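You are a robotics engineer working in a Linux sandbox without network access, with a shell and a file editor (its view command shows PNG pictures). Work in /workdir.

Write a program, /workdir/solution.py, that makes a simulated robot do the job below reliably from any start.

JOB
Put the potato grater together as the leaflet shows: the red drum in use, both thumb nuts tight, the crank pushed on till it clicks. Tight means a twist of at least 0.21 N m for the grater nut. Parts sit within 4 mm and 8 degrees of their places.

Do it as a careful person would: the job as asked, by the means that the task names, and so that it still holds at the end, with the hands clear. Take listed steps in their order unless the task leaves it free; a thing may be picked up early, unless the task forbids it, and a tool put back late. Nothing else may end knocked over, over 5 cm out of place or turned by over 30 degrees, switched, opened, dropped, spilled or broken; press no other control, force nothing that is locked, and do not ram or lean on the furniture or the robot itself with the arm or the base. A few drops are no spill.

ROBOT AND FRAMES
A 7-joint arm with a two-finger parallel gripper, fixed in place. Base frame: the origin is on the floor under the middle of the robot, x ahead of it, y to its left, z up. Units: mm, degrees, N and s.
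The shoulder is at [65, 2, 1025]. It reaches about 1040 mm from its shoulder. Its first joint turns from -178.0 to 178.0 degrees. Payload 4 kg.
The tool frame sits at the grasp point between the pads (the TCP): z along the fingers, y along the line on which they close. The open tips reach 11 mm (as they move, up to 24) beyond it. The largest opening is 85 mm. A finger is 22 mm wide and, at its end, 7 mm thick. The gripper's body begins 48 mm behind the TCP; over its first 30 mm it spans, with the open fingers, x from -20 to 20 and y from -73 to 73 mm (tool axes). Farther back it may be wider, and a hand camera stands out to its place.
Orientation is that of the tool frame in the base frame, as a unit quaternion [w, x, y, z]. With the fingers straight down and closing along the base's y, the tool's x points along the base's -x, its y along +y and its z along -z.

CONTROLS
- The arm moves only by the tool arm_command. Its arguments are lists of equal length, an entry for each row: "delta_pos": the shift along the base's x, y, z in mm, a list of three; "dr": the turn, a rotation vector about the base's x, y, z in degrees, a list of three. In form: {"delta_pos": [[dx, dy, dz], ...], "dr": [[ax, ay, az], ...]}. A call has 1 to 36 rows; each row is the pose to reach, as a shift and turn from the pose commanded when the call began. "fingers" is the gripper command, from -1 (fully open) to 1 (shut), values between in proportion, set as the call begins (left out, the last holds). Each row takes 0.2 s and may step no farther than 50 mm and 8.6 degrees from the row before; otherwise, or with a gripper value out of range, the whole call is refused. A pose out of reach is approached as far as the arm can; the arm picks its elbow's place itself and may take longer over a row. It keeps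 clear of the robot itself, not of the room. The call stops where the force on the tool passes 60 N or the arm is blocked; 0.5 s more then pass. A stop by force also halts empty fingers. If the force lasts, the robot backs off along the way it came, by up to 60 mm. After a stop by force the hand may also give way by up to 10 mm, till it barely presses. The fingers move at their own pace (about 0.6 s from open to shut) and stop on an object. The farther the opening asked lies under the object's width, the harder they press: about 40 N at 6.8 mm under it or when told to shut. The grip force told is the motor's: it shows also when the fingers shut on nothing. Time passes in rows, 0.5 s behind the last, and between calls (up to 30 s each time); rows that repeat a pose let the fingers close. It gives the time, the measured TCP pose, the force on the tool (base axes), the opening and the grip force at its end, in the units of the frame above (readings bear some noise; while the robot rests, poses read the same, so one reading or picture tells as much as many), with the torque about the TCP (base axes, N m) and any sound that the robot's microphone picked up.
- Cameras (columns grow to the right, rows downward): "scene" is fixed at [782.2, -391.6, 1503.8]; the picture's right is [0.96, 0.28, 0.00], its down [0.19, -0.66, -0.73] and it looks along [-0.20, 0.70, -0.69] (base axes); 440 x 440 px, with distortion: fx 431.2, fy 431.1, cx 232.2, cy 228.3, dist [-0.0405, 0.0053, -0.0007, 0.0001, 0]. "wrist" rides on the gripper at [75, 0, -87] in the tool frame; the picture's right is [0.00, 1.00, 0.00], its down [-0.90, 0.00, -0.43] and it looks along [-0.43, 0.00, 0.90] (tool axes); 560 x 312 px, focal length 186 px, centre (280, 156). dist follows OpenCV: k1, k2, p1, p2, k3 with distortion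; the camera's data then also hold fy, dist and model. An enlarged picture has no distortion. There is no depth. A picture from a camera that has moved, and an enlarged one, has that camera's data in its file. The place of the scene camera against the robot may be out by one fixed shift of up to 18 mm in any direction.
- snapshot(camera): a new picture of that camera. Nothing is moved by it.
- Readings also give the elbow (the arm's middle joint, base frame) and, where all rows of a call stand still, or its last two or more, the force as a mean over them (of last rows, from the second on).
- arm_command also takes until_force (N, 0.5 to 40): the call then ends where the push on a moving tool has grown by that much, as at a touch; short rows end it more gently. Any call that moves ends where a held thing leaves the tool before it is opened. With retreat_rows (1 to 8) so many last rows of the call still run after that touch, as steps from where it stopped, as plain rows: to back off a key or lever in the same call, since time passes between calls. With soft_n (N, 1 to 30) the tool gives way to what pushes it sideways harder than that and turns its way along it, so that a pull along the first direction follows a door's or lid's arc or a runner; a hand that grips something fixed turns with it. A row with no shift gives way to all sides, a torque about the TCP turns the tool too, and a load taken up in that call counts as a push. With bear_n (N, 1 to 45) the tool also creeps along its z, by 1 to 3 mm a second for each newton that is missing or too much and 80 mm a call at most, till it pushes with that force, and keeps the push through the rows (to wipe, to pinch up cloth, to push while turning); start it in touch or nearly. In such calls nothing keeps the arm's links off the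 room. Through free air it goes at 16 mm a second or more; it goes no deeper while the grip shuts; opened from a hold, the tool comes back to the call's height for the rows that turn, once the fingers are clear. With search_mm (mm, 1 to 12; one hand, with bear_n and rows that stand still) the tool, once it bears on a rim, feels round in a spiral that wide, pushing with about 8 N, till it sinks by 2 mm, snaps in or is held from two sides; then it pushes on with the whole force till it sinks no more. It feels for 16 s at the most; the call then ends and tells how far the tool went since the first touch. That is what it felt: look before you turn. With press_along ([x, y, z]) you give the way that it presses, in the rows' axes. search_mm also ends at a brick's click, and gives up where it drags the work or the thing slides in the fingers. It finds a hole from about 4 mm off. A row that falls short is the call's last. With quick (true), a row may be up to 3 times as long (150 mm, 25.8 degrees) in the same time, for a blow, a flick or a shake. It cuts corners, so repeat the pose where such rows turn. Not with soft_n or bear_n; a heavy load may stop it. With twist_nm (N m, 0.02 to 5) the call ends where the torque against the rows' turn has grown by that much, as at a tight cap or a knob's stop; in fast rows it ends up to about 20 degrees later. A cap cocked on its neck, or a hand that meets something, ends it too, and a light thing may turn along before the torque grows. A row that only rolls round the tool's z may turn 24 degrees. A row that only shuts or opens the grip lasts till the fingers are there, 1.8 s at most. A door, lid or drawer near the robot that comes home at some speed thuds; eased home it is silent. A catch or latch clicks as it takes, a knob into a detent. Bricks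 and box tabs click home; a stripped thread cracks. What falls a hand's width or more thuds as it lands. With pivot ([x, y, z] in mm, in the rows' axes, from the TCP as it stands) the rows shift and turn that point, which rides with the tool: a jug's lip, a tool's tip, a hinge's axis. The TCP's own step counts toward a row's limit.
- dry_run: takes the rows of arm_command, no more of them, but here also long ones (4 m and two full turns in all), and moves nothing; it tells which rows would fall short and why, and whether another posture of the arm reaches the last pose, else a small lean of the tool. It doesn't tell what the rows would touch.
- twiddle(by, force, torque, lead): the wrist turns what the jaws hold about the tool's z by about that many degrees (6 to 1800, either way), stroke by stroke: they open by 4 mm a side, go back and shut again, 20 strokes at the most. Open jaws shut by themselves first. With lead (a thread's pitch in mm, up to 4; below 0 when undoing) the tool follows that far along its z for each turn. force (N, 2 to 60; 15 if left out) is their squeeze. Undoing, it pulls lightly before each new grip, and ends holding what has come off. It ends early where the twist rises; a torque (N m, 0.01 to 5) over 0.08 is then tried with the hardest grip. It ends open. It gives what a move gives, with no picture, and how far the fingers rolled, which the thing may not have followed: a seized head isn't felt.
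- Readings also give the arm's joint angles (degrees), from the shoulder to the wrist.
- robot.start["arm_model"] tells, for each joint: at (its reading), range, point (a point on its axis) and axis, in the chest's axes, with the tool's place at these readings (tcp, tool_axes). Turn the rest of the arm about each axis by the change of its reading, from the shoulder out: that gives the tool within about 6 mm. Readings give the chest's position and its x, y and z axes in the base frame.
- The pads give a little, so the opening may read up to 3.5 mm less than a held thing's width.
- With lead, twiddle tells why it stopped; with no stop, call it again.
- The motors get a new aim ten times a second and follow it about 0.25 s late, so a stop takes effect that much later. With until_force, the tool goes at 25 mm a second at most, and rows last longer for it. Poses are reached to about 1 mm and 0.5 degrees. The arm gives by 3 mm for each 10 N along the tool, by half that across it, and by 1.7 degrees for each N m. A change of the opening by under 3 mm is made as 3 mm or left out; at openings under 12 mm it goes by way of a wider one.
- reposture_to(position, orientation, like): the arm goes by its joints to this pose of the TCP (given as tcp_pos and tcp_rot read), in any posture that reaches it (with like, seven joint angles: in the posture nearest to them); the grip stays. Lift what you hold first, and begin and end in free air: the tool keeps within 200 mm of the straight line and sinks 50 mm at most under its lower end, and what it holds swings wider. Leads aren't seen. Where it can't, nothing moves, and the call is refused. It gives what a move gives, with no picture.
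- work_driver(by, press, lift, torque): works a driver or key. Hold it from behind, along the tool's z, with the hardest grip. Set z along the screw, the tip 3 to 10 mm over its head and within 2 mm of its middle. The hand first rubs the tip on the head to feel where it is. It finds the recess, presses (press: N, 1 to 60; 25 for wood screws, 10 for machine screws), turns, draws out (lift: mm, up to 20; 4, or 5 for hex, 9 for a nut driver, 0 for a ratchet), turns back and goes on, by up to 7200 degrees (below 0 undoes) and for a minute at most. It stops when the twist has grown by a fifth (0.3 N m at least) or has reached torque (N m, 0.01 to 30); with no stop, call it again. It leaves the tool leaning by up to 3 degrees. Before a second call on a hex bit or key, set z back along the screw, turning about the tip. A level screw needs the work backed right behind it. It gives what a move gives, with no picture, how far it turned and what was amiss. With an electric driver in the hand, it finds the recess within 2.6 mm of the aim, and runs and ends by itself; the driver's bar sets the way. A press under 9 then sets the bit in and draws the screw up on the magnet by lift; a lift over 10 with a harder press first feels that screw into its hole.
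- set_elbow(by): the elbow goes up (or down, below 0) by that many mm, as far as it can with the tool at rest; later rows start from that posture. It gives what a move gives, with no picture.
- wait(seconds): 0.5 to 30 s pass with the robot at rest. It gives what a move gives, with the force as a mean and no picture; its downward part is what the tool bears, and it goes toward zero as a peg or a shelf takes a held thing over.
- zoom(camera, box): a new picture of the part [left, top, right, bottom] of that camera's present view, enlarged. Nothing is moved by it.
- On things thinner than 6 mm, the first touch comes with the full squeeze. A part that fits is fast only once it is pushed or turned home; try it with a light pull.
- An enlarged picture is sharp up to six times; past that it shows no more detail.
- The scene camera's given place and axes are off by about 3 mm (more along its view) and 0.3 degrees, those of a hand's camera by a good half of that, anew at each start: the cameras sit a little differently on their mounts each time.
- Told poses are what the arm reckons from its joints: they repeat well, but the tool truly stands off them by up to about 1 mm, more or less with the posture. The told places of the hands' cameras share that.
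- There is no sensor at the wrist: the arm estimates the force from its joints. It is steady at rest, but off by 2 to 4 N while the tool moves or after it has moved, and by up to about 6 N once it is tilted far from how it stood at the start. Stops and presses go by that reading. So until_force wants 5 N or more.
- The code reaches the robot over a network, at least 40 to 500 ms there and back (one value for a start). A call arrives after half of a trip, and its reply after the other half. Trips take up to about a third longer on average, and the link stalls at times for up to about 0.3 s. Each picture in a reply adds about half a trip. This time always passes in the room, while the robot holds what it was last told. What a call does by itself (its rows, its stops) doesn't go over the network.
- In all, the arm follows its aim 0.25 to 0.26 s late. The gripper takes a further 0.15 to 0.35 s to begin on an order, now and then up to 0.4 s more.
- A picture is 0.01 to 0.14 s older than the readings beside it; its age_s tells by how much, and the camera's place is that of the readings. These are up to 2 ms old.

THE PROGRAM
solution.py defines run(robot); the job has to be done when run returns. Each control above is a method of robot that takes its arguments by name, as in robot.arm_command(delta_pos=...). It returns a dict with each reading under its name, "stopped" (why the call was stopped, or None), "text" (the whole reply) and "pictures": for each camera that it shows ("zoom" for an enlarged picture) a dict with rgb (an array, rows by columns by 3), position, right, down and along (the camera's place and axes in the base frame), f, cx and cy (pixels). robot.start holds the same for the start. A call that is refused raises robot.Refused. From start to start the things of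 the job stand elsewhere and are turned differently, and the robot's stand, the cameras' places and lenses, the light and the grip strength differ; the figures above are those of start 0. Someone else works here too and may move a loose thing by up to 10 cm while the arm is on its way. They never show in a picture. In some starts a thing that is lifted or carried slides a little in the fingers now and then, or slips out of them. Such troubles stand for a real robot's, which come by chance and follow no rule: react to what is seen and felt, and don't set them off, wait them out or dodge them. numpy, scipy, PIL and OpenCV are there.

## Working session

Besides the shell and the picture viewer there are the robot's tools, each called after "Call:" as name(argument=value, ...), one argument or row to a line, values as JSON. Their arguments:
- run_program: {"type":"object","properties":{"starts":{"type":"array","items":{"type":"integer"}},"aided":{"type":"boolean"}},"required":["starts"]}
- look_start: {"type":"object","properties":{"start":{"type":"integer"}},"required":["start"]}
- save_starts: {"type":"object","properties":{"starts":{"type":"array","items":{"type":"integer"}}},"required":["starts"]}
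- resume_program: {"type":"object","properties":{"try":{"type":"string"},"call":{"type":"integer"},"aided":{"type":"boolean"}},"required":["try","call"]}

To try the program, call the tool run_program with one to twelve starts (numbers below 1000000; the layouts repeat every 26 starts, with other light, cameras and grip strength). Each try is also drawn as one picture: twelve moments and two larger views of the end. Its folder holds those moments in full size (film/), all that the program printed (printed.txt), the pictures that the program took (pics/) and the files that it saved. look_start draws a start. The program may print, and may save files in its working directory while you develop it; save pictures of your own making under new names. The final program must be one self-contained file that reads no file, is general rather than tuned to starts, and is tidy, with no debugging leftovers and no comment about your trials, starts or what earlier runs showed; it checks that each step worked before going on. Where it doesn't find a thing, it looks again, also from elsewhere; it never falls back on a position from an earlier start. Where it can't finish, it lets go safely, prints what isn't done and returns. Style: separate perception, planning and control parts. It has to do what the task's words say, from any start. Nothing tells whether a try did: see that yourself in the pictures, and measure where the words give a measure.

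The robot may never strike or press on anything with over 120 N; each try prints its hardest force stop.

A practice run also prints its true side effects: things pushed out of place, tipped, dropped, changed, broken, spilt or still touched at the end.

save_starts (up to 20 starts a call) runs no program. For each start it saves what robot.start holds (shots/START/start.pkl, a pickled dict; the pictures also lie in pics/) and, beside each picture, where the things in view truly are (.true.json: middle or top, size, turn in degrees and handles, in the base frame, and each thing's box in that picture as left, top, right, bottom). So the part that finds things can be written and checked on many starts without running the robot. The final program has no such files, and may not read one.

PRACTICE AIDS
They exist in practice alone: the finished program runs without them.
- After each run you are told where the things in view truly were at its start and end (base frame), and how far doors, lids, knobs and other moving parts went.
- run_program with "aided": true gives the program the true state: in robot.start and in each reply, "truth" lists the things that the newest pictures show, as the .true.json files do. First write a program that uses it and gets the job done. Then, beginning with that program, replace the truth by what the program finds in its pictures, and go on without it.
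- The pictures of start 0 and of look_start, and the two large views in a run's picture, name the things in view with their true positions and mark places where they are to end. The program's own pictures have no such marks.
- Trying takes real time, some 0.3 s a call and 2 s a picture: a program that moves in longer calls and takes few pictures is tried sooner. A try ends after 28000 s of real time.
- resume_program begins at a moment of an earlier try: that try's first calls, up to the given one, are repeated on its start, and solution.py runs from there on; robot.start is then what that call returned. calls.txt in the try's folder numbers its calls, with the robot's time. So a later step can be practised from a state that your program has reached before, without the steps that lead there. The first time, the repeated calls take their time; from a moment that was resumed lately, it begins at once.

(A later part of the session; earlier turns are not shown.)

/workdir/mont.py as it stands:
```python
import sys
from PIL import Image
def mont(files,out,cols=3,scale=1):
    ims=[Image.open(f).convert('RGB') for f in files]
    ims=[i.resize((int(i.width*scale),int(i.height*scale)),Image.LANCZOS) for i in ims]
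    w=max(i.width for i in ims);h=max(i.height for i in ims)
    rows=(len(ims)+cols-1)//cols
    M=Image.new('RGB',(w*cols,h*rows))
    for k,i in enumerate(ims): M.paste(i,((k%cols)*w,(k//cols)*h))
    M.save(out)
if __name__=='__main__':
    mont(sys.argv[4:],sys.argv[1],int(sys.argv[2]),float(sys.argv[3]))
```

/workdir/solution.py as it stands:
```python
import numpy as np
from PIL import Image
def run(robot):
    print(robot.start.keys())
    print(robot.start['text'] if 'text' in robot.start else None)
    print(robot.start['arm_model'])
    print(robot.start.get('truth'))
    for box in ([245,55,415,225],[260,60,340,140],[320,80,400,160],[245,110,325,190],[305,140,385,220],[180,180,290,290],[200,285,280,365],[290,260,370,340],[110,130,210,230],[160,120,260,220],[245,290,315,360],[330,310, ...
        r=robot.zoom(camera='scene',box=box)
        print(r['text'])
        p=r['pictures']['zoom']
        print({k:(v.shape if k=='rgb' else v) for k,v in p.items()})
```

View /workdir/tmp/a.png

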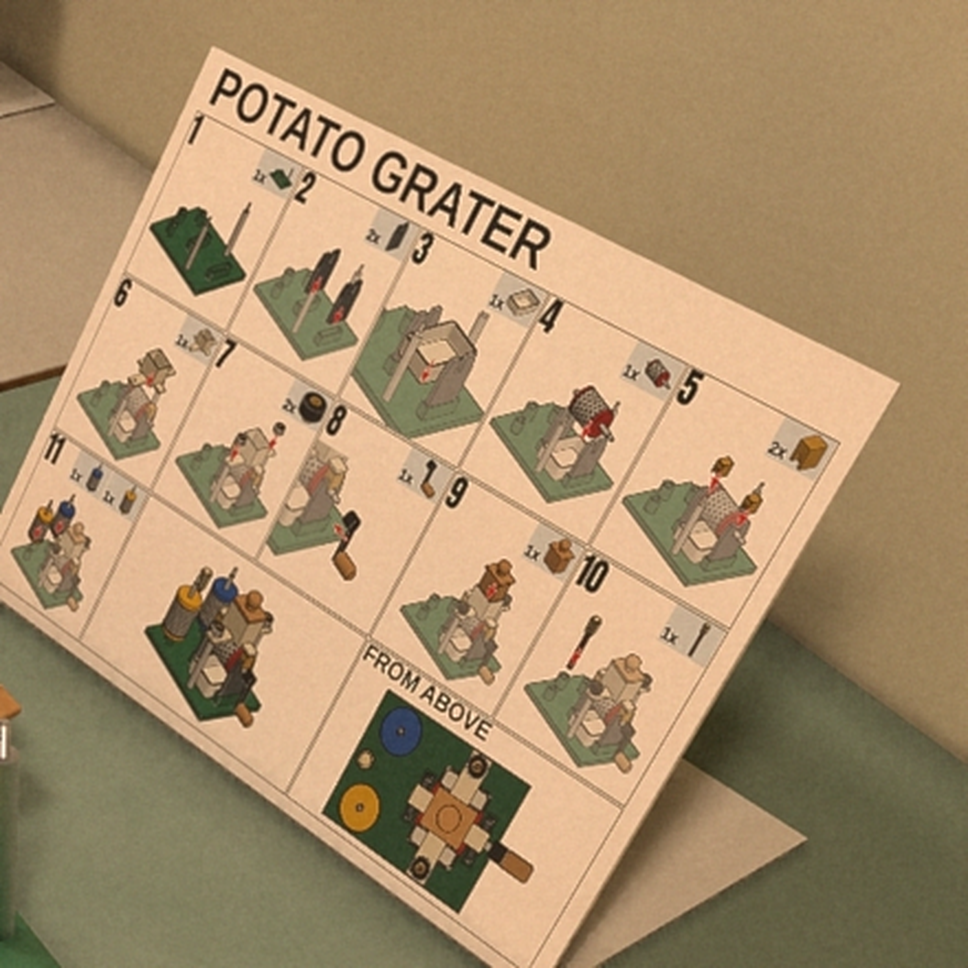

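View /workdir/tmp/b.png

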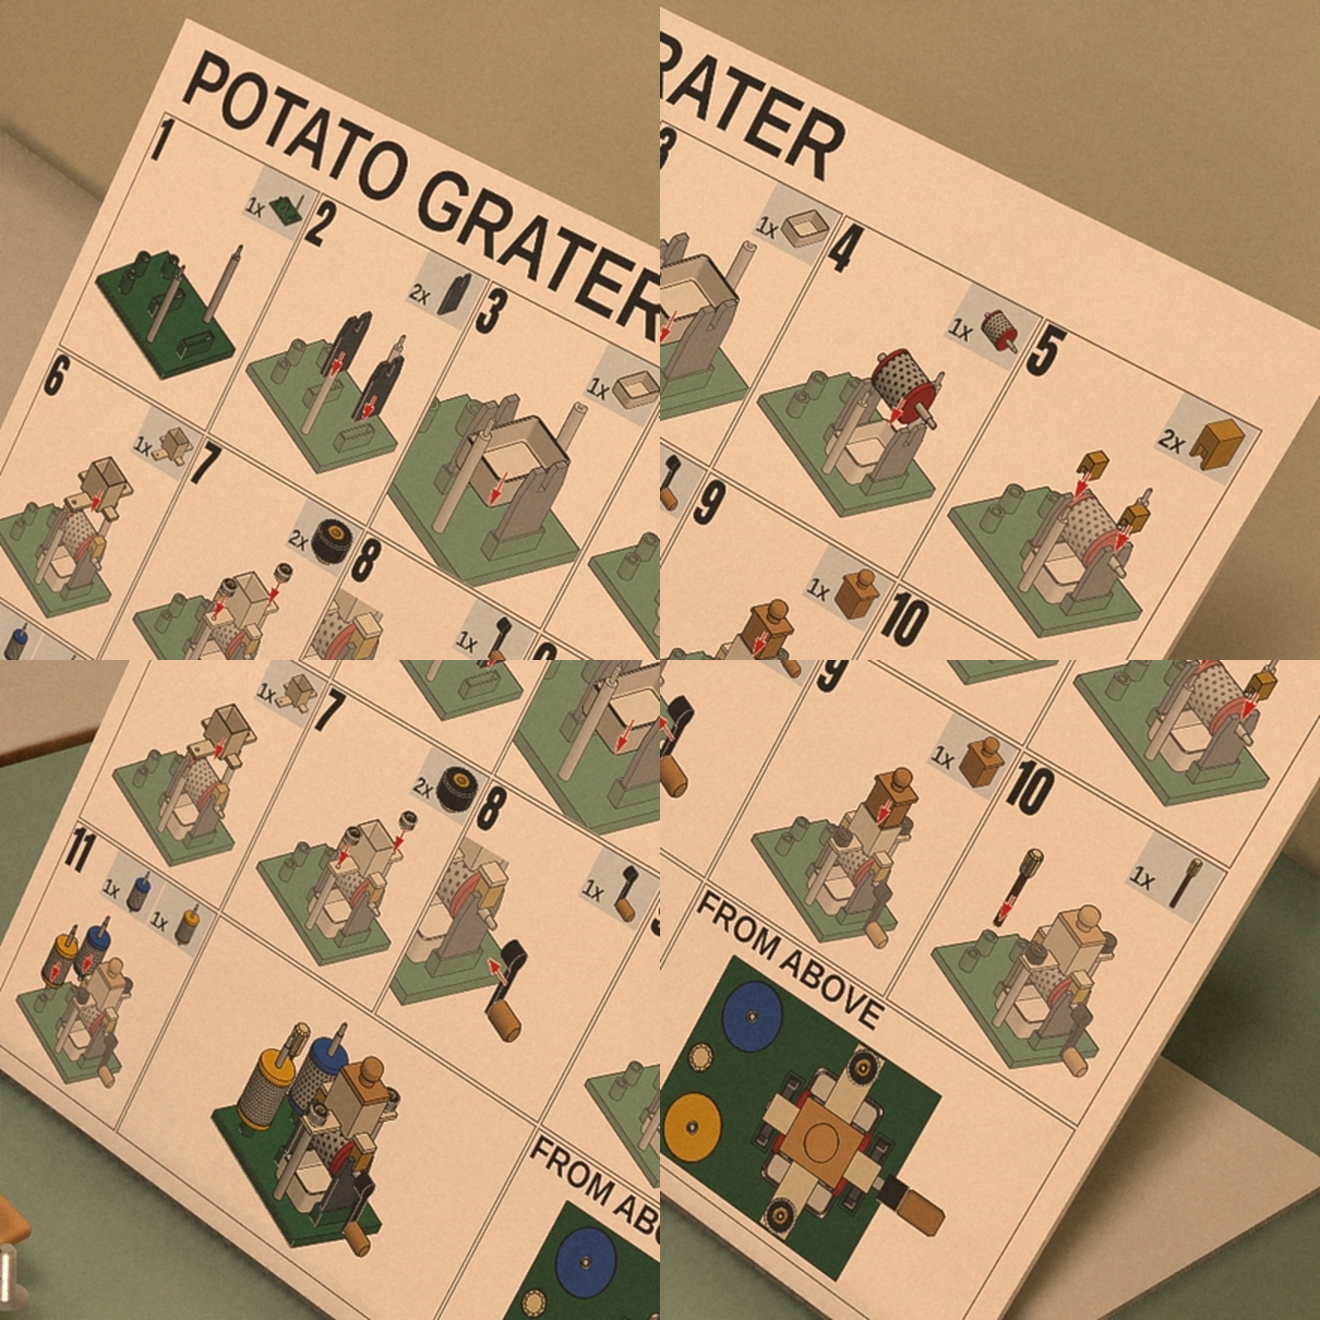

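View /workdir/tmp/c.png

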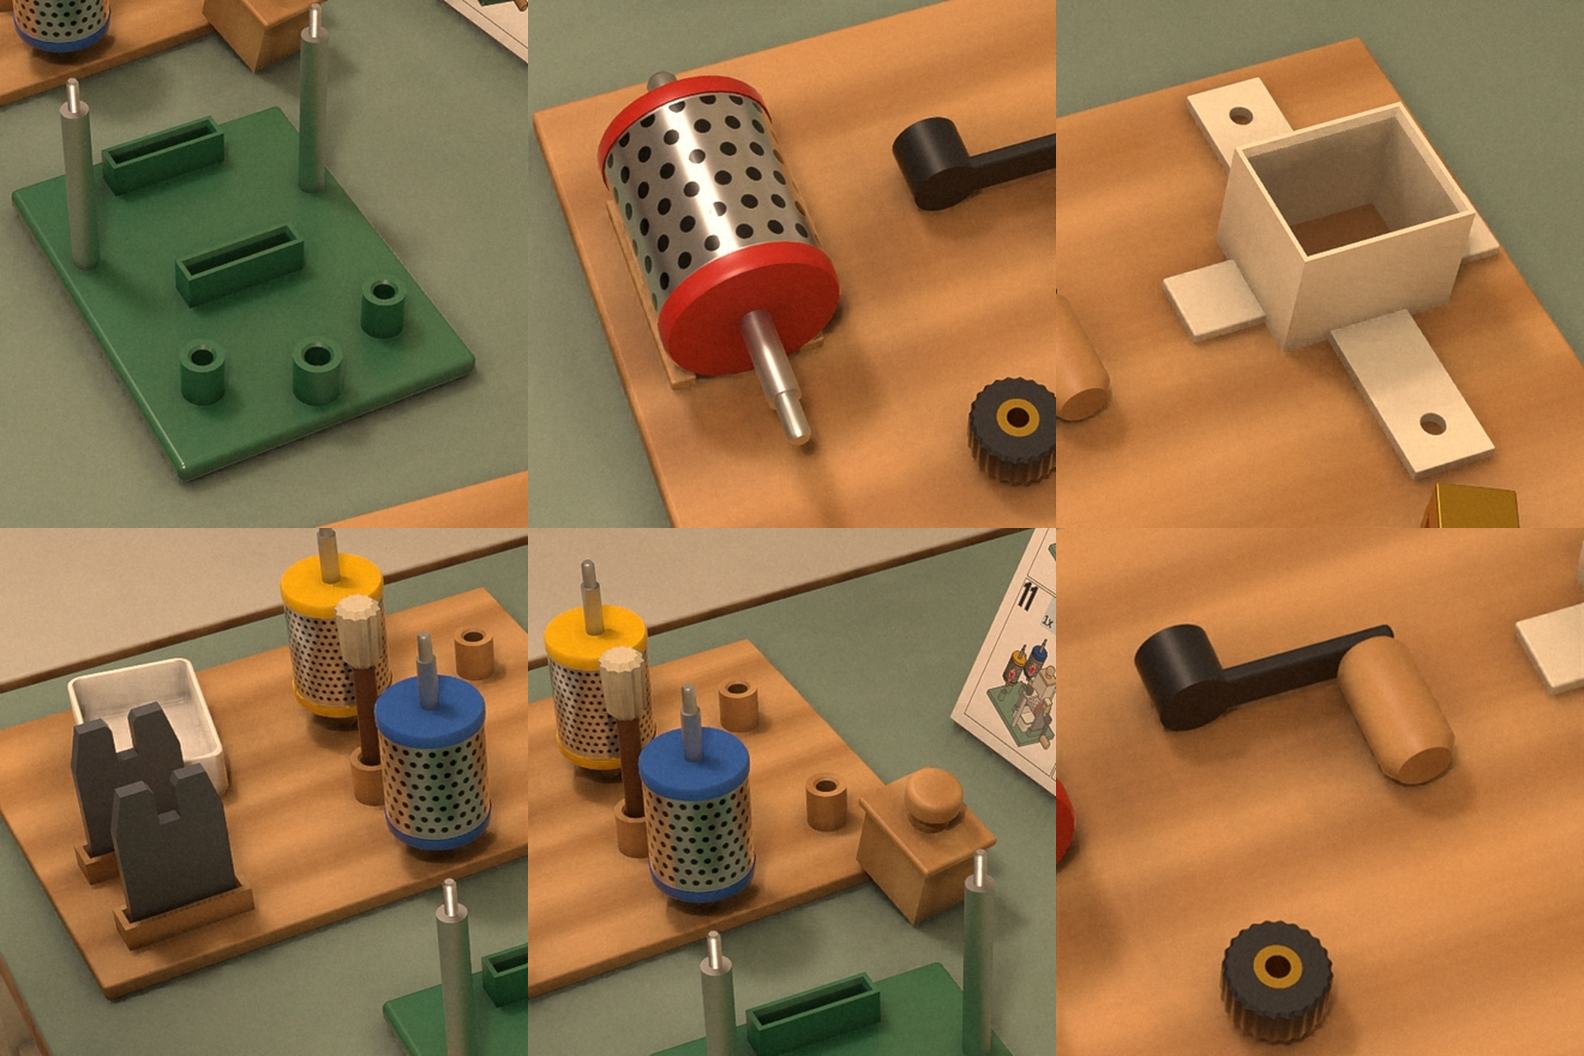

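```bash
cd /workdir; ls shots/1 shots/1/pics; cat > showstarts.py <<'EOF'
import pickle,sys,json,numpy as np
from PIL import Image
ss=[int(a) for a in sys.argv[2:]]
M=Image.new('RGB',(440*4,440*((len(ss)+3)//4)))
for k,s in enumerate(ss):
    d=pickle.load(open(f'shots/{s}/start.pkl','rb'))
    im=Image.fromarray(d['pictures']['scene']['rgb'])
    M.paste(im,((k%4)*440,(k//4)*440))
    print(s,d['tcp_pos'],d['tcp_rot'],d['joint angles'],d['chest position'],d['pictures']['scene']['position'],d['pictures']['scene']['f'],d['pictures']['scene']['rgb'].shape,d['pictures']['wrist']['f'],d['pictures']['wrist']['position'])
M.save(sys.argv[1])
EOF
python3 showstarts.py tmp/a.png 1 2 3 4 5 6 7 8 9 10 11 12
python3 - <<'EOF'
import json
for s in range(13):
    T=json.load(open(f'/workdir/shots/{s}/pics/000_scene.true.json'))['things']
    print(s,len(T))
    for t in sorted(T,key=lambda t:t['name']): print('   ',t['name'],[int(c) for c in t['centre']],t['yaw'],t['tilt'],t['size'] if s<3 else '')
EOF
```

```text
shots/1:
pics
start.pkl

shots/1/pics:
000_scene.json
000_scene.png
000_scene.true.json
000_wrist.json
000_wrist.png
000_wrist.true.json
1 [254.0, -424.1, 1015.5] [0.0, 0.0, 1.0, 0.0] [-65.6, 23.0, -0.1, 83.1, 0.0, 73.9, -114.5] [-0.0, 0.0, 1024.8] [  77.9  308.2 1645.1] 430.3 (440, 440, 3) 186.5 [ 178.8 -423.9 1103.1]
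2 [445.6, -113.4, 1041.2] [0.0, 0.0, 1.0, 0.0] [10.1, 14.6, 34.5, 92.7, -8.5, 75.3, -154.2] [0.2, 0.0, 1024.8] [  42.6 -827.  1488.4] 397.2 (440, 440, 3) 186.5 [ 370.6 -113.4 1128.5]
3 [415.0, -350.9, 992.0] [0.0, -0.001, 1.0, -0.001] [-35.7, 28.3, 14.7, 79.7, -7.2, 72.8, -129.1] [0.0, 0.1, 1024.7] [  77.8 -692.2 1531.8] 451.9 (440, 440, 3) 186.5 [ 340.  -350.5 1079.8]
4 [448.6, -101.3, 1056.1] [0.0, 0.0, 1.0, 0.0] [5.8, 13.4, 26.4, 90.4, -6.0, 77.6, -158.7] [0.0, 0.0, 1024.8] [   95.3 -1199.8  1674.9] 590.1 (440, 440, 3) 186.5 [ 373.7 -101.  1143.8]
5 [457.5, -5.9, 1053.0] [0.002, 0.001, 1.0, 0.001] [125.0, -42.5, 82.0, 92.6, 42.2, 93.2, 137.2] [0.1, -0.0, 1024.8] [-579.8  569.5 1613.8] 590.1 (440, 440, 3) 186.5 [ 382.2   -6.1 1140.3]
6 [521.2, -154.3, 1030.1] [0.0, 0.0, 1.0, 0.0] [6.5, 28.2, 41.4, 78.1, -18.5, 80.5, -145.5] [-0.2, -0.1, 1024.8] [-414.7  613.4 1702.8] 590.1 (440, 440, 3) 186.5 [ 446.  -154.3 1117.8]
7 [273.1, 369.4, 999.3] [-0.001, 0.0, 1.0, 0.0] [58.6, 18.6, -1.6, 92.8, 0.5, 68.6, 119.6] [0.1, -0.0, 1024.9] [ 626.8 -590.5 1854.6] 515.5 (440, 440, 3) 186.5 [ 198.   369.4 1087.2]
8 [521.7, 152.1, 987.8] [0.0, 0.0, 1.0, 0.0] [-9.4, 34.4, -47.3, 81.3, 25.5, 75.3, 140.7] [-0.1, 0.1, 1024.7] [-442.2  757.8 1744.9] 590.1 (440, 440, 3) 186.5 [ 446.6  152.1 1075.4]
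9 [259.2, -379.9, 1073.0] [0.0, 0.0, 1.0, 0.0] [-62.7, 16.3, -0.2, 82.1, 0.1, 81.6, -117.5] [0.2, 0.0, 1024.8] [ 381.3 -702.8 1652.1] 380.4 (440, 440, 3) 186.5 [ 183.8 -380.  1161.1]
10 [408.6, -344.7, 1002.4] [0.0, 0.0, 1.0, 0.0] [-32.8, 27.1, 19.2, 80.2, -8.9, 74.2, -127.5] [-0.1, -0.0, 1024.9] [ -257.7 -1300.6  1964.7] 590.1 (440, 440, 3) 186.5 [ 333.6 -344.9 1090.1]
11 [415.1, -321.3, 1084.2] [0.0, -0.001, 1.0, 0.0] [-29.1, 23.5, 21.5, 70.8, -8.4, 87.3, -130.6] [0.2, 0.2, 1024.7] [ -55.2 -847.1 1357.3] 415.9 (440, 440, 3) 186.5 [ 340.1 -321.4 1172.2]
12 [433.3, 140.6, 1090.0] [0.0, 0.0, 1.0, 0.0] [-20.4, 20.4, -58.7, 83.5, 17.4, 85.7, 142.0] [-0.1, -0.1, 1024.9] [ 635.  -344.7 1666.2] 411.1 (440, 440, 3) 186.5 [ 358.1  140.8 1177.9]
0 15
    bearing block [645, -62, 749] -32.0 90 [18.0, 24.0, 25.0]
    bearing block [872, 113, 762] -81.0 0 [18.0, 24.0, 25.0]
    catch dish [217, 514, 765] 36.0 0 [70.0, 100.0, 30.0]
    coarse drum [631, 76, 778] -145.0 90 [56.0, 56.0, 136.0]
    drum brush [349, 521, 810] -44.0 0 [22.0, 22.0, 121.0]
    feed chute [820, 209, 774] 35.0 0 [112.0, 160.0, 48.0]
    fine drum [309, 578, 818] -134.0 0 [56.0, 56.0, 136.0]
    grater base [550, 334, 807] 133.0 0 [220.0, 164.0, 135.0]
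    grater crank [714, 135, 761] 35.0 90 [74.0, 23.0, 58.0]
    grater nut [727, 51, 759] -36.0 0 [28.0, 28.0, 18.0]
    grater nut [945, 129, 759] 123.0 0 [28.0, 28.0, 18.0]
    medium drum [402, 483, 818] -90.0 0 [56.0, 56.0, 136.0]
    potato pusher [508, 531, 783] -35.0 15 [60.0, 48.0, 76.0]
    side plate [252, 435, 794] -44.0 0 [8.0, 56.0, 89.0]
    side plate [295, 393, 794] -44.0 0 [8.0, 56.0, 89.0]
1 16
    bearing block [312, -570, 762] -46.0 0 [18.0, 24.0, 25.0]
    bearing block [459, -486, 762] -115.0 0 [18.0, 24.0, 25.0]
    catch dish [345, 190, 765] -80.0 0 [70.0, 100.0, 30.0]
    coarse drum [328, -430, 778] 180.0 90 [56.0, 56.0, 136.0]
    drum brush [482, 107, 810] -80.0 0 [22.0, 22.0, 121.0]
    feed chute [571, -514, 774] 162.0 0 [112.0, 160.0, 48.0]
    fine drum [588, 143, 818] 89.0 0 [56.0, 56.0, 136.0]
    grater base [385, -168, 807] 108.0 0 [220.0, 164.0, 135.0]
    grater crank [431, -429, 761] 0.0 90 [74.0, 23.0, 58.0]
    grater nut [374, -590, 752] 9.0 46 [28.0, 28.0, 18.0]
    grater nut [458, -591, 751] 172.0 17 [28.0, 28.0, 18.0]
    medium drum [557, 53, 818] -58.0 0 [56.0, 56.0, 136.0]
    parts board [455, -460, 747] -90.0 0 [240.0, 330.0, 15.0]
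    potato pusher [465, 186, 788] -96.0 0 [60.0, 48.0, 76.0]
    side plate [352, 94, 794] -80.0 0 [8.0, 56.0, 89.0]
    side plate [362, 35, 794] -80.0 0 [8.0, 56.0, 89.0]
2 16
    bearing block [228, -570, 749] 136.0 90 [18.0, 24.0, 25.0]
    bearing block [439, -569, 762] -120.0 0 [18.0, 24.0, 25.0]
    catch dish [268, 180, 765] 27.0 0 [70.0, 100.0, 30.0]
    coarse drum [286, -418, 778] 179.0 90 [56.0, 56.0, 136.0]
    drum brush [442, 116, 811] -80.0 5 [22.0, 22.0, 121.0]
    feed chute [518, -421, 774] -1.0 0 [112.0, 160.0, 48.0]
    fine drum [470, 154, 779] 127.0 89 [56.0, 56.0, 136.0]
    grater base [339, -142, 807] 60.0 0 [220.0, 164.0, 135.0]
    grater crank [388, -419, 761] -1.0 90 [74.0, 23.0, 58.0]
    grater nut [385, -480, 759] 168.0 0 [28.0, 28.0, 18.0]
    grater nut [559, -558, 759] -102.0 0 [28.0, 28.0, 18.0]
    medium drum [542, 105, 820] -81.0 0 [56.0, 56.0, 136.0]
    potato grater leaflet [721, -170, 873] -90.0 0 [420.0, 193.0, 265.0]
    potato pusher [402, 177, 788] 96.0 0 [60.0, 48.0, 76.0]
    side plate [309, 107, 794] -81.0 0 [8.0, 56.0, 89.0]
    side plate [319, 48, 794] -81.0 0 [8.0, 56.0, 89.0]
3 16
    bearing block [292, -490, 762] 171.0 0 
    bearing block [393, -461, 762] 85.0 0 
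    catch dish [353, 247, 765] -87.0 0 
    coarse drum [329, -380, 778] -180.0 90 
    drum brush [479, 149, 810] -87.0 0 
    feed chute [560, -380, 774] 0.0 0 
    fine drum [709, 203, 768] 158.0 90 
    grater base [494, -102, 807] -24.0 0 
    grater crank [431, -379, 761] 0.0 90 
    grater nut [490, -539, 753] -33.0 49 
    grater nut [600, -498, 759] -90.0 0 
    medium drum [477, 73, 818] 132.0 0 
    parts board [455, -410, 747] -90.0 0 
    potato pusher [468, 253, 788] -87.0 0 
    side plate [349, 152, 794] -87.0 0 
    side plate [352, 92, 794] -87.0 0 
4 16
    bearing block [550, -643, 752] 122.0 0 
    bearing block [475, -540, 762] -85.0 0 
    catch dish [329, 160, 765] -137.0 0 
    coarse drum [340, -482, 778] -179.0 90 
    drum brush [472, 53, 810] -90.0 0 
    feed chute [572, -479, 774] 1.0 0 
    fine drum [533, 306, 767] -161.0 90 
    grater base [460, -193, 807] 73.0 0 
    grater crank [443, -480, 761] 1.0 90 
    grater nut [412, -615, 759] 160.0 0 
    grater nut [627, -607, 759] 116.0 0 
    medium drum [449, -9, 818] -98.0 0 
    potato pusher [466, 157, 788] -90.0 0 
    side plate [342, 61, 794] -90.0 0 
    side plate [343, 1, 794] -90.0 0 
    socket board [452, 92, 757] -90.0 0 
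5 16
    bearing block [623, -67, 762] -49.0 0 
    bearing block [677, 51, 762] 132.0 0 
    catch dish [135, 500, 765] -50.0 0 
    coarse drum [537, 15, 778] -139.0 90 
    drum brush [294, 495, 810] -50.0 0 
    feed chute [713, 166, 774] 41.0 0 
    fine drum [342, 564, 818] 34.0 0 
    grater base [447, 284, 807] -22.0 0 
    grater crank [615, 82, 761] 41.0 90 
    grater nut [733, -6, 759] -65.0 0 
    grater nut [847, 118, 751] -21.0 17 
    medium drum [301, 418, 818] -103.0 0 
    parts board [653, 74, 747] -49.0 0 
    potato pusher [246, 553, 788] 25.0 0 
    side plate [188, 420, 794] -50.0 0 
    side plate [226, 374, 794] -50.0 0 
6 16
    bearing block [643, -158, 762] -102.0 0 
    bearing block [702, -133, 762] 161.0 0 
    catch dish [170, 376, 765] 102.0 0 
    coarse drum [602, -60, 778] -138.0 90 
    drum brush [344, 397, 813] -54.0 6 
    feed chute [773, 96, 774] 42.0 0 
    fine drum [413, 276, 789] -135.0 53 
    grater base [513, 202, 807] 126.0 0 
    grater crank [677, 10, 761] 42.0 90 
    grater nut [714, -78, 759] -167.0 0 
    grater nut [900, 38, 759] 34.0 0 
    medium drum [383, 412, 811] 163.0 30 
    parts board [716, 3, 747] -48.0 0 
    potato pusher [351, 496, 788] 168.0 0 
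    side plate [241, 326, 794] -52.0 0 
    side plate [278, 279, 794] -52.0 0 
7 16
    bearing block [687, -149, 752] 87.0 0 
    bearing block [720, -28, 762] 96.0 0 
    catch dish [171, 407, 765] 165.0 0 
    coarse drum [607, -1, 778] -135.0 90 
    drum brush [336, 493, 810] -37.0 0 
    feed chute [771, 163, 774] 45.0 0 
    fine drum [332, 621, 820] -37.0 0 
    grater base [523, 283, 807] -27.0 0 
    grater crank [679, 72, 761] 45.0 90 
    grater nut [826, 49, 759] -51.0 0 
    grater nut [894, 52, 749] -19.0 0 
    medium drum [412, 466, 818] 82.0 0 
    potato pusher [249, 551, 788] -37.0 0 
    side plate [250, 394, 794] -37.0 0 
    side plate [299, 358, 794] -37.0 0 
    socket board [292, 500, 757] -37.0 0 
8 16
    bearing block [735, -119, 752] 50.0 90 
    bearing block [733, 46, 762] 37.0 0 
    catch dish [150, 435, 765] 167.0 0 
    coarse drum [601, -4, 778] -132.0 90 
    drum brush [320, 465, 810] -50.0 0 
    feed chute [754, 190, 774] -127.0 0 
    fine drum [229, 643, 771] -118.0 99 
    grater base [529, 313, 807] -81.0 0 
    grater crank [669, 73, 761] 48.0 90 
    grater nut [822, 65, 759] -132.0 0 
    grater nut [870, 118, 759] -42.0 0 
    medium drum [368, 516, 818] 137.0 0 
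    parts board [708, 70, 747] -42.0 0 
    potato pusher [249, 542, 788] -50.0 0 
    side plate [215, 389, 794] -50.0 0 
    side plate [253, 343, 794] -50.0 0 
9 16
    bearing block [547, -545, 757] -157.0 31 
    bearing block [409, -521, 762] 38.0 0 
    catch dish [295, 249, 765] 158.0 0 
    coarse drum [279, -380, 778] -180.0 90 
    drum brush [425, 150, 810] -90.0 0 
    feed chute [510, -380, 774] 0.0 0 
    fine drum [573, 366, 767] -20.0 90 
    grater base [441, -82, 807] -81.0 0 
    grater crank [381, -379, 761] 0.0 90 
    grater nut [489, -493, 759] 56.0 0 
    grater nut [488, -541, 751] -8.0 16 
    medium drum [525, 120, 820] -90.0 0 
    parts board [405, -410, 747] -90.0 0 
    potato pusher [414, 210, 788] 162.0 0 
    side plate [295, 160, 794] -90.0 0 
    side plate [295, 100, 794] -90.0 0 
10 16
    bearing block [344, -561, 762] -86.0 0 
    bearing block [429, -508, 762] -161.0 0 
    catch dish [441, 14, 764] 90.0 16 
    coarse drum [325, -444, 778] -176.0 90 
    drum brush [475, 100, 810] -90.0 0 
    feed chute [556, -429, 774] 4.0 0 
    fine drum [575, 180, 820] -90.0 0 
    grater base [441, -164, 807] -24.0 0 
    grater crank [427, -436, 761] 4.0 90 
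    grater nut [483, -582, 759] 100.0 0 
    grater nut [534, -591, 751] -118.0 18 
    medium drum [377, 211, 818] 131.0 0 
    parts board [453, -466, 747] -86.0 0 
    potato pusher [542, 28, 788] 24.0 0 
    side plate [345, 110, 794] -90.0 0 
    side plate [345, 50, 794] -90.0 0 
11 16
    bearing block [343, -603, 762] 135.0 0 
    bearing block [386, -649, 749] 83.0 90 
    catch dish [379, 148, 765] -86.0 0 
    coarse drum [329, -465, 778] 179.0 90 
    drum brush [484, 60, 810] -84.0 0 
    feed chute [560, -469, 774] -1.0 0 
    fine drum [576, 150, 820] -86.0 0 
    grater base [456, -214, 807] -36.0 0 
    grater crank [431, -466, 761] -1.0 90 
    grater nut [468, -613, 759] -22.0 0 
    grater nut [608, -630, 753] -175.0 48 
    medium drum [552, 93, 801] -169.0 48 
    parts board [455, -497, 747] -91.0 0 
    potato pusher [497, 142, 788] -67.0 0 
    side plate [354, 57, 794] -84.0 0 
    side plate [359, -2, 794] -84.0 0 
12 15
    bearing block [645, -195, 749] 57.0 90 
    bearing block [774, -148, 749] 10.0 90 
    catch dish [184, 402, 765] -156.0 0 
    coarse drum [609, -67, 778] -133.0 90 
    drum brush [324, 388, 810] -50.0 0 
    feed chute [766, 103, 774] 47.0 0 
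    fine drum [201, 490, 777] 74.0 92 
    grater base [515, 180, 807] -158.0 0 
    grater crank [678, 9, 761] 47.0 90 
    grater nut [845, -16, 759] 147.0 0 
    grater nut [877, 32, 759] 7.0 0 
    medium drum [341, 474, 778] 59.0 90 
    potato pusher [348, 305, 788] 25.0 0 
    side plate [218, 312, 794] -50.0 0 
    side plate [257, 266, 794] -50.0 0 
```

View /workdir/tmp/a.png

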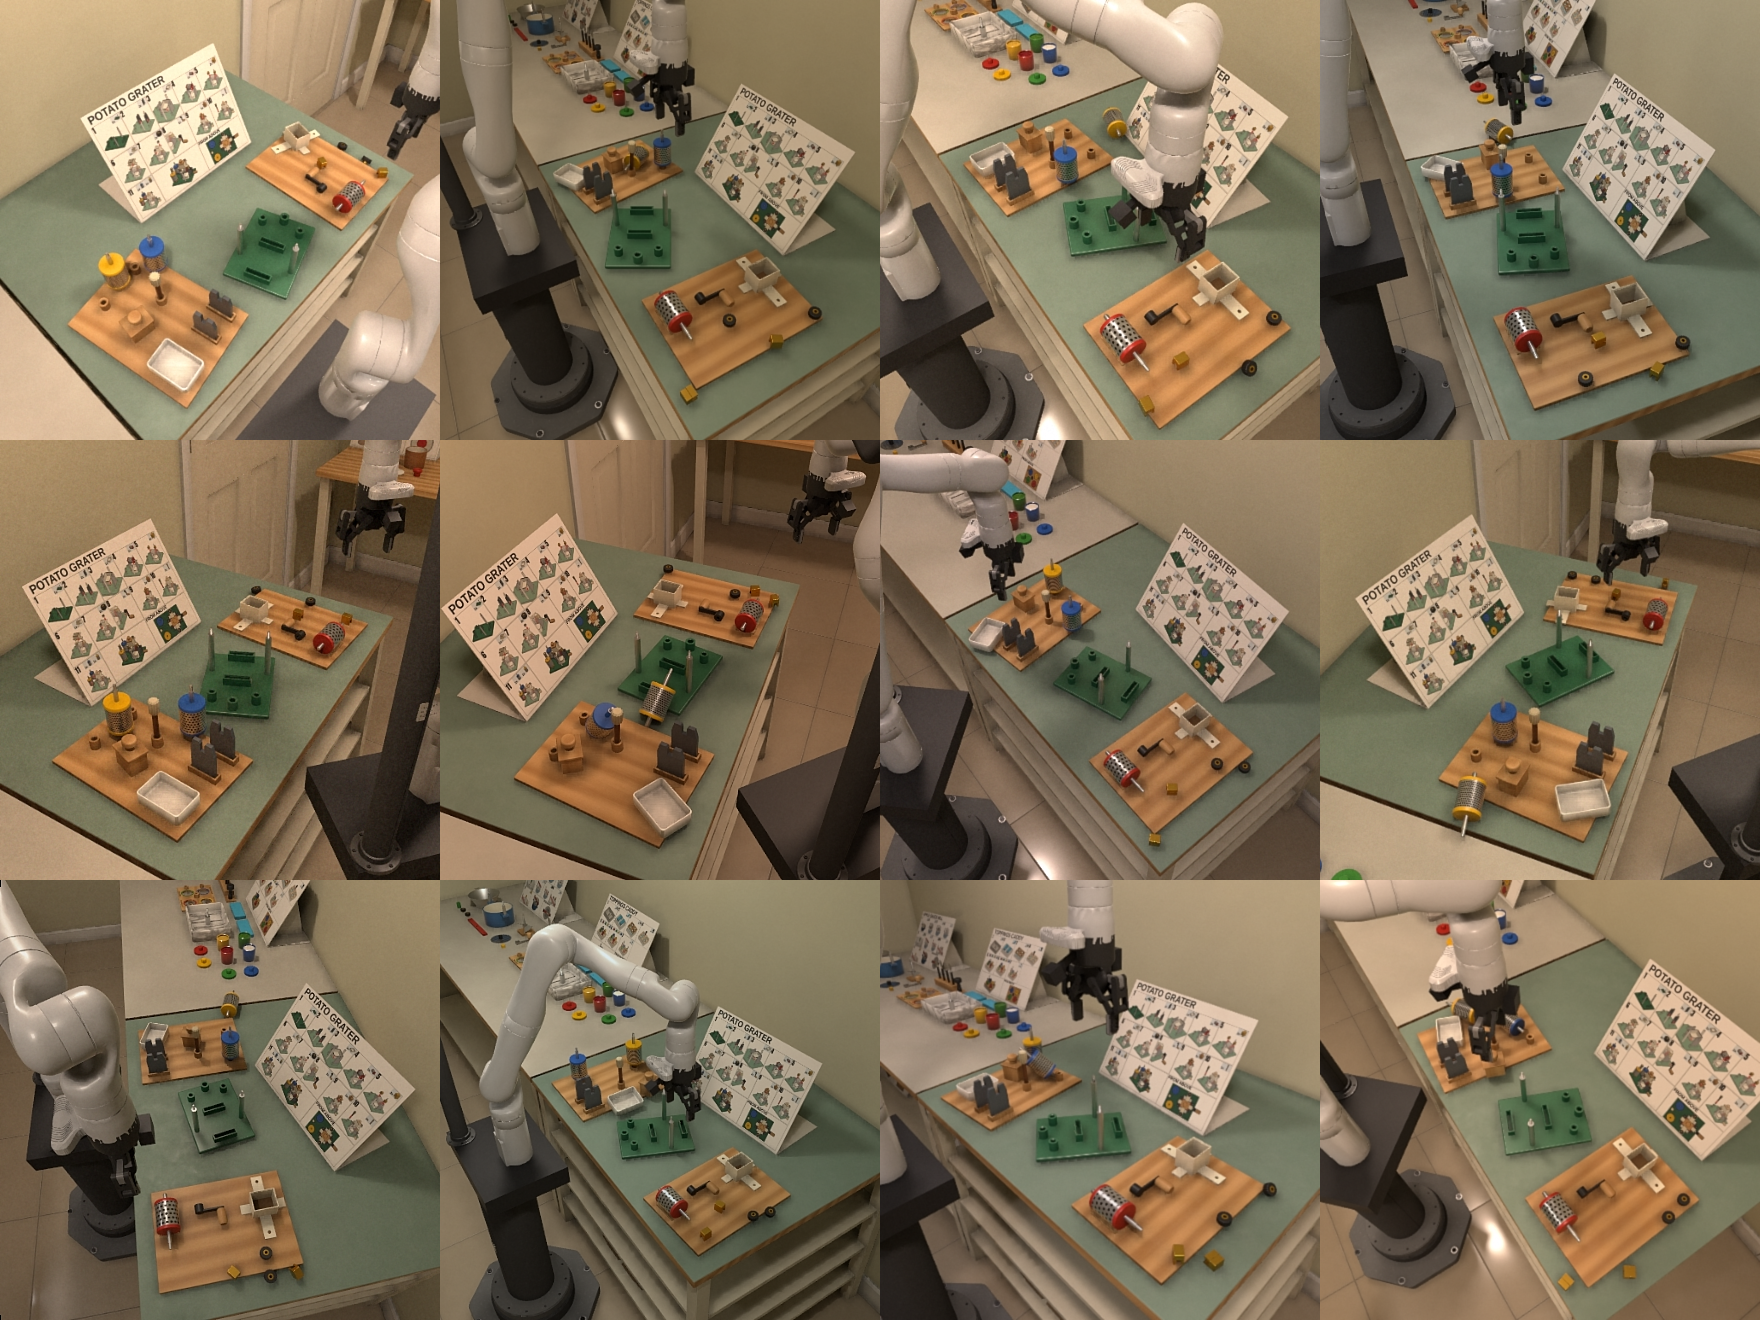

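```bash
cd /workdir
mkdir -p exp; cat > exp/base.py <<'EOF'
import numpy as np, time, pickle
from scipy.spatial.transform import Rotation as Rot
def q2R(q): return Rot.from_quat([q[1],q[2],q[3],q[0]]).as_matrix()
def R2q(R):
    q=Rot.from_matrix(R).as_quat(); return [float(q[3]),float(q[0]),float(q[1]),float(q[2])]
def Rz(a): return Rot.from_euler('z',a,degrees=True).as_matrix()
def Ry(a): return Rot.from_euler('y',a,degrees=True).as_matrix()
def Rx(a): return Rot.from_euler('x',a,degrees=True).as_matrix()
DOWN=np.diag([-1.,1,-1])
class Arm:
    def __init__(s,robot):
        s.r=robot; s.last=robot.start; s.p=np.array(robot.start['tcp_pos'],float); s.R=q2R(robot.start['tcp_rot'])
    def move(s,p,R=None,step=40,astep=8,hold=1,**kw):
        R=s.R if R is None else R
        p=np.array(p,float)
        d=p-s.p; rv=Rot.from_matrix(R@s.R.T).as_rotvec(degrees=True)
        n=int(max(1,np.ceil(np.linalg.norm(d)/step),np.ceil(np.linalg.norm(rv)/astep)))
        f=[(i+1)/n for i in range(n)]+[1]*hold
        t=time.time()
        r=s.r.arm_command(delta_pos=[(d*k).tolist() for k in f],dr=[(rv*k).tolist() for k in f],**kw)
        s.last=r; s.p=p; s.R=R
        e=np.array(r['tcp_pos'])-p
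        print('move',p.round(1),'err',e.round(1),'ang',round(np.degrees(Rot.from_matrix(q2R(r['tcp_rot'])@R.T).magnitude()),2),r['stopped'],r['joint angles'],'F',r['contact_force'],'w',r['width'],list(r.get('pictures',{})),round(time.time()-t,1),'t',r['time_s'])
        return r
    def look(s,target,dist,yaw,tilt=0):
        R=Rz(yaw)@Ry(-tilt)@DOWN
        al=R@np.array([-0.4305,0,0.9026]); cam=np.array(target)-al*dist
        return s.move(cam-R@np.array([75,0,-87.]),R)
EOF
cat exp/base.py > solution.py; cat >> solution.py <<'EOF'
def run(robot):
    a=Arm(robot)
    T={}
    for t in robot.start['truth']: T.setdefault(t['name'],[]).append(t)
    r=a.move(a.p+[0,0,30]); print(r['text']); print(r.keys())
    r=robot.dry_run(delta_pos=[[0,0,100],[1000,0,0]],dr=[[0,0,0],[0,0,0]]); print(r)
    b=np.array(T['grater base'][0]['centre'])
    for yaw,tilt,dist in ((0,-25,330),(60,0,330),(-60,0,330),(18,10,360)):
        a.look(b-[0,0,20],dist,yaw,tilt)
        t=time.time()
        r=robot.zoom(camera='wrist',box=[140,78,420,234]); print(r['text'],time.time()-t,r['pictures']['zoom']['rgb'].shape)
    r=robot.zoom(camera='wrist',box=[200,76,360,236]); print(r['text'],r['pictures']['zoom']['rgb'].shape)
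    r=robot.zoom(camera='wrist',box=[260,136,300,176]); print(r['text'],r['pictures']['zoom']['rgb'].shape)
    r=robot.snapshot(camera='wrist'); print(r['text'],r.keys())
    r=robot.wait(seconds=0.5); print(r['text'],r.keys())
EOF
```

```text
(no output)
```

Call:
run_program(
  starts=[1],
  aided=true,
)

```text
start 1: the program ran to its end; ended at 19 s after 14 calls; force stops 0; side effects: none; picture: runs/003_start1/film.png
truly, at the start (base frame, mm): grater base middle [385.0, -168.0, 807.0], turned 108.0 degrees; side plate middle [352.0, 94.0, 794.0], turned -80.0 degrees; bearing block middle [312.0, -570.0, 762.0], turned -46.0 degrees; fine drum middle [588.0, 143.0, 818.0], turned 89.0 degrees; side plate middle [362.0, 35.0, 794.0], turned -80.0 degrees; bearing block middle [459.0, -486.0, 762.0], turned -115.0 degrees; medium drum middle [557.0, 53.0, 818.0], turned -58.0 degrees; catch dish middle [345.0, 190.0, 765.0], turned -80.0 degrees; coarse drum middle [328.0, -430.0, 778.0], turned 180.0 degrees; feed chute middle [571.0, -514.0, 774.0], turned 162.0 degrees; potato pusher middle [465.0, 186.0, 788.0], turned -96.0 degrees; drum brush middle [482.0, 107.0, 810.0], turned -80.0 degrees; grater nut middle [374.0, -590.0, 752.0], turned 9.0 degrees; grater nut middle [458.0, -591.0, 751.0], turned 172.0 degrees; grater crank middle [431.0, -429.0, 761.0], turned 0.0 degrees; parts board middle [455.0, -460.0, 747.0], turned -90.0 degrees
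truly, at the end (base frame, mm): grater base middle [385.0, -168.0, 807.0], turned 108.0 degrees; side plate middle [352.0, 94.0, 794.0], turned -80.0 degrees; bearing block middle [312.0, -570.0, 762.0], turned -46.0 degrees; fine drum middle [588.0, 143.0, 818.0], turned 89.0 degrees; side plate middle [362.0, 35.0, 794.0], turned -80.0 degrees; bearing block middle [459.0, -486.0, 762.0], turned -115.0 degrees; medium drum middle [557.0, 53.0, 818.0], turned -58.0 degrees; catch dish middle [345.0, 190.0, 765.0], turned -80.0 degrees; coarse drum middle [328.0, -430.0, 778.0], turned 180.0 degrees; feed chute middle [571.0, -514.0, 774.0], turned 162.0 degrees; potato pusher middle [465.0, 186.0, 788.0], turned -96.0 degrees; drum brush middle [482.0, 107.0, 810.0], turned -80.0 degrees; grater nut middle [374.0, -590.0, 752.0], turned 9.0 degrees; grater nut middle [458.0, -591.0, 751.0], turned 172.0 degrees; grater crank middle [431.0, -429.0, 761.0], turned 0.0 degrees; parts board middle [455.0, -460.0, 747.0], turned -90.0 degrees
[60.0, 48.0, 76.0], 'yaw': -96.0, 'tilt': 0, 'foot_top_z': [750.0, 826.0]}, {'name': 'drum brush', 'centre': [482.0, 107.0, 810.0], 'size': [22.0, 22.0, 121.0], 'yaw': -80.0, 'tilt': 0, 'foot_top_z': [750.0, 871.0]}, {'name': 'grater nut', 'centre': [374.0, -590.0, 752.0], 'size': [28.0, 28.0, 18.0], 'yaw': 9.0, 'tilt': 46, 'foot_top_z': [734.0, 771.0]}, {'name': 'grater nut', 'centre': [458.0, -591.0, 751.0], 'size': [28.0, 28.0, 18.0], 'yaw': 172.0, 'tilt': 17, 'foot_top_z': [738.0, 764.0]}, {'name': 'grater crank', 'centre': [431.0, -429.0, 761.0], 'size': [74.0, 23.0, 58.0], 'yaw': 0.0, 'tilt': 90, 'foot_top_z': [750.0, 773.0]}, {'name': 'parts board', 'centre': [455.0, -460.0, 747.0], 'size': [240.0, 330.0, 15.0], 'yaw': -90.0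, 'tilt': 0, 'foot_top_z': [740.0, 755.0]}], 'pictures': {}}
move [ 413.3 -168.  1006.4] err [ 0.1  0.1 -0.3] ang 0.12 None [-22.0, 30.8, -4.7, 77.9, 9.8, 95.3, -163.6] F [-0.8, 2.1, -2.2] w 85.2 [] 1.7 t 3.9
2.00 times; it has an f, cx and cy of its own 0.5510971546173096 (312, 560, 3)
move [ 351.5 -226.1  997.9] err [ 0.2 -0.  -0.5] ang 0.3 None [-53.5, 12.4, -18.6, 102.6, 4.2, 65.7, -86.6] F [-1.0, 1.0, -0.9] w 85.2 [] 2.0 t 7.1
2.00 times; it has an f, cx and cy of its own 0.7724111080169678 (312, 560, 3)
move [ 351.5 -109.9  997.9] err [0.3 0.4 0. ] ang 0.25 None [49.7, 31.6, 104.3, 113.5, -31.2, 77.5, -175.5] F [-2.1, -0.5, 0.0] w 85.2 [] 3.7 t 12.9
2.00 times; it has an f, cx and cy of its own 0.8462231159210205 (312, 560, 3)
move [ 270.8 -205.1 1007.4] err [-0.1  0.1 -0.5] ang 0.21 None [61.9, 5.9, 125.6, 118.1, -16.6, 64.9, -91.2] F [-1.7, 0.4, 0.7] w 85.2 [] 2.1 t 16.3
2.00 times; it has an f, cx and cy of its own 0.6192700862884521 (312, 560, 3)
1.95 times; it has an f, cx and cy of its own (312, 560, 3)
7.80 times; it has an f, cx and cy of its own (312, 560, 3)
taken dict_keys(['stopped', 'text', 'taken', 'truth', 'pictures'])
time_s: 19.2
tcp_pos: [270.8, -205.0, 1007.0]
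tcp_rot: [0.088, -0.155, 0.984, 0.015]
contact_force: [-1.7, 0.4, 0.7]
mean force: [-1.75, 0.4, 0.72]
torque: [0.24, -0.12, 0.06]
width: 85.2
finger_force: 0.0
joint angles: [61.9, 6.0, 125.5, 118.1, -16.5, 64.9, -91.4]
elbow: [97.1, 36.0, 1443.2]
chest position: [-0.0, 0.0, 1024.8]
chest axes: [[1.0, 0.0, 0.0], [0.0, 1.0, 0.0], [0.0, 0.0, 1.0]] dict_keys(['stopped', 'text', 'time_s', 'tcp_pos', 'tcp_rot', 'contact_force', 'mean force', 'torque', 'width', 'finger_force', 'joint angles', 'elbow', 'chest position', 'chest axes', 'truth', 'pictures'])
```

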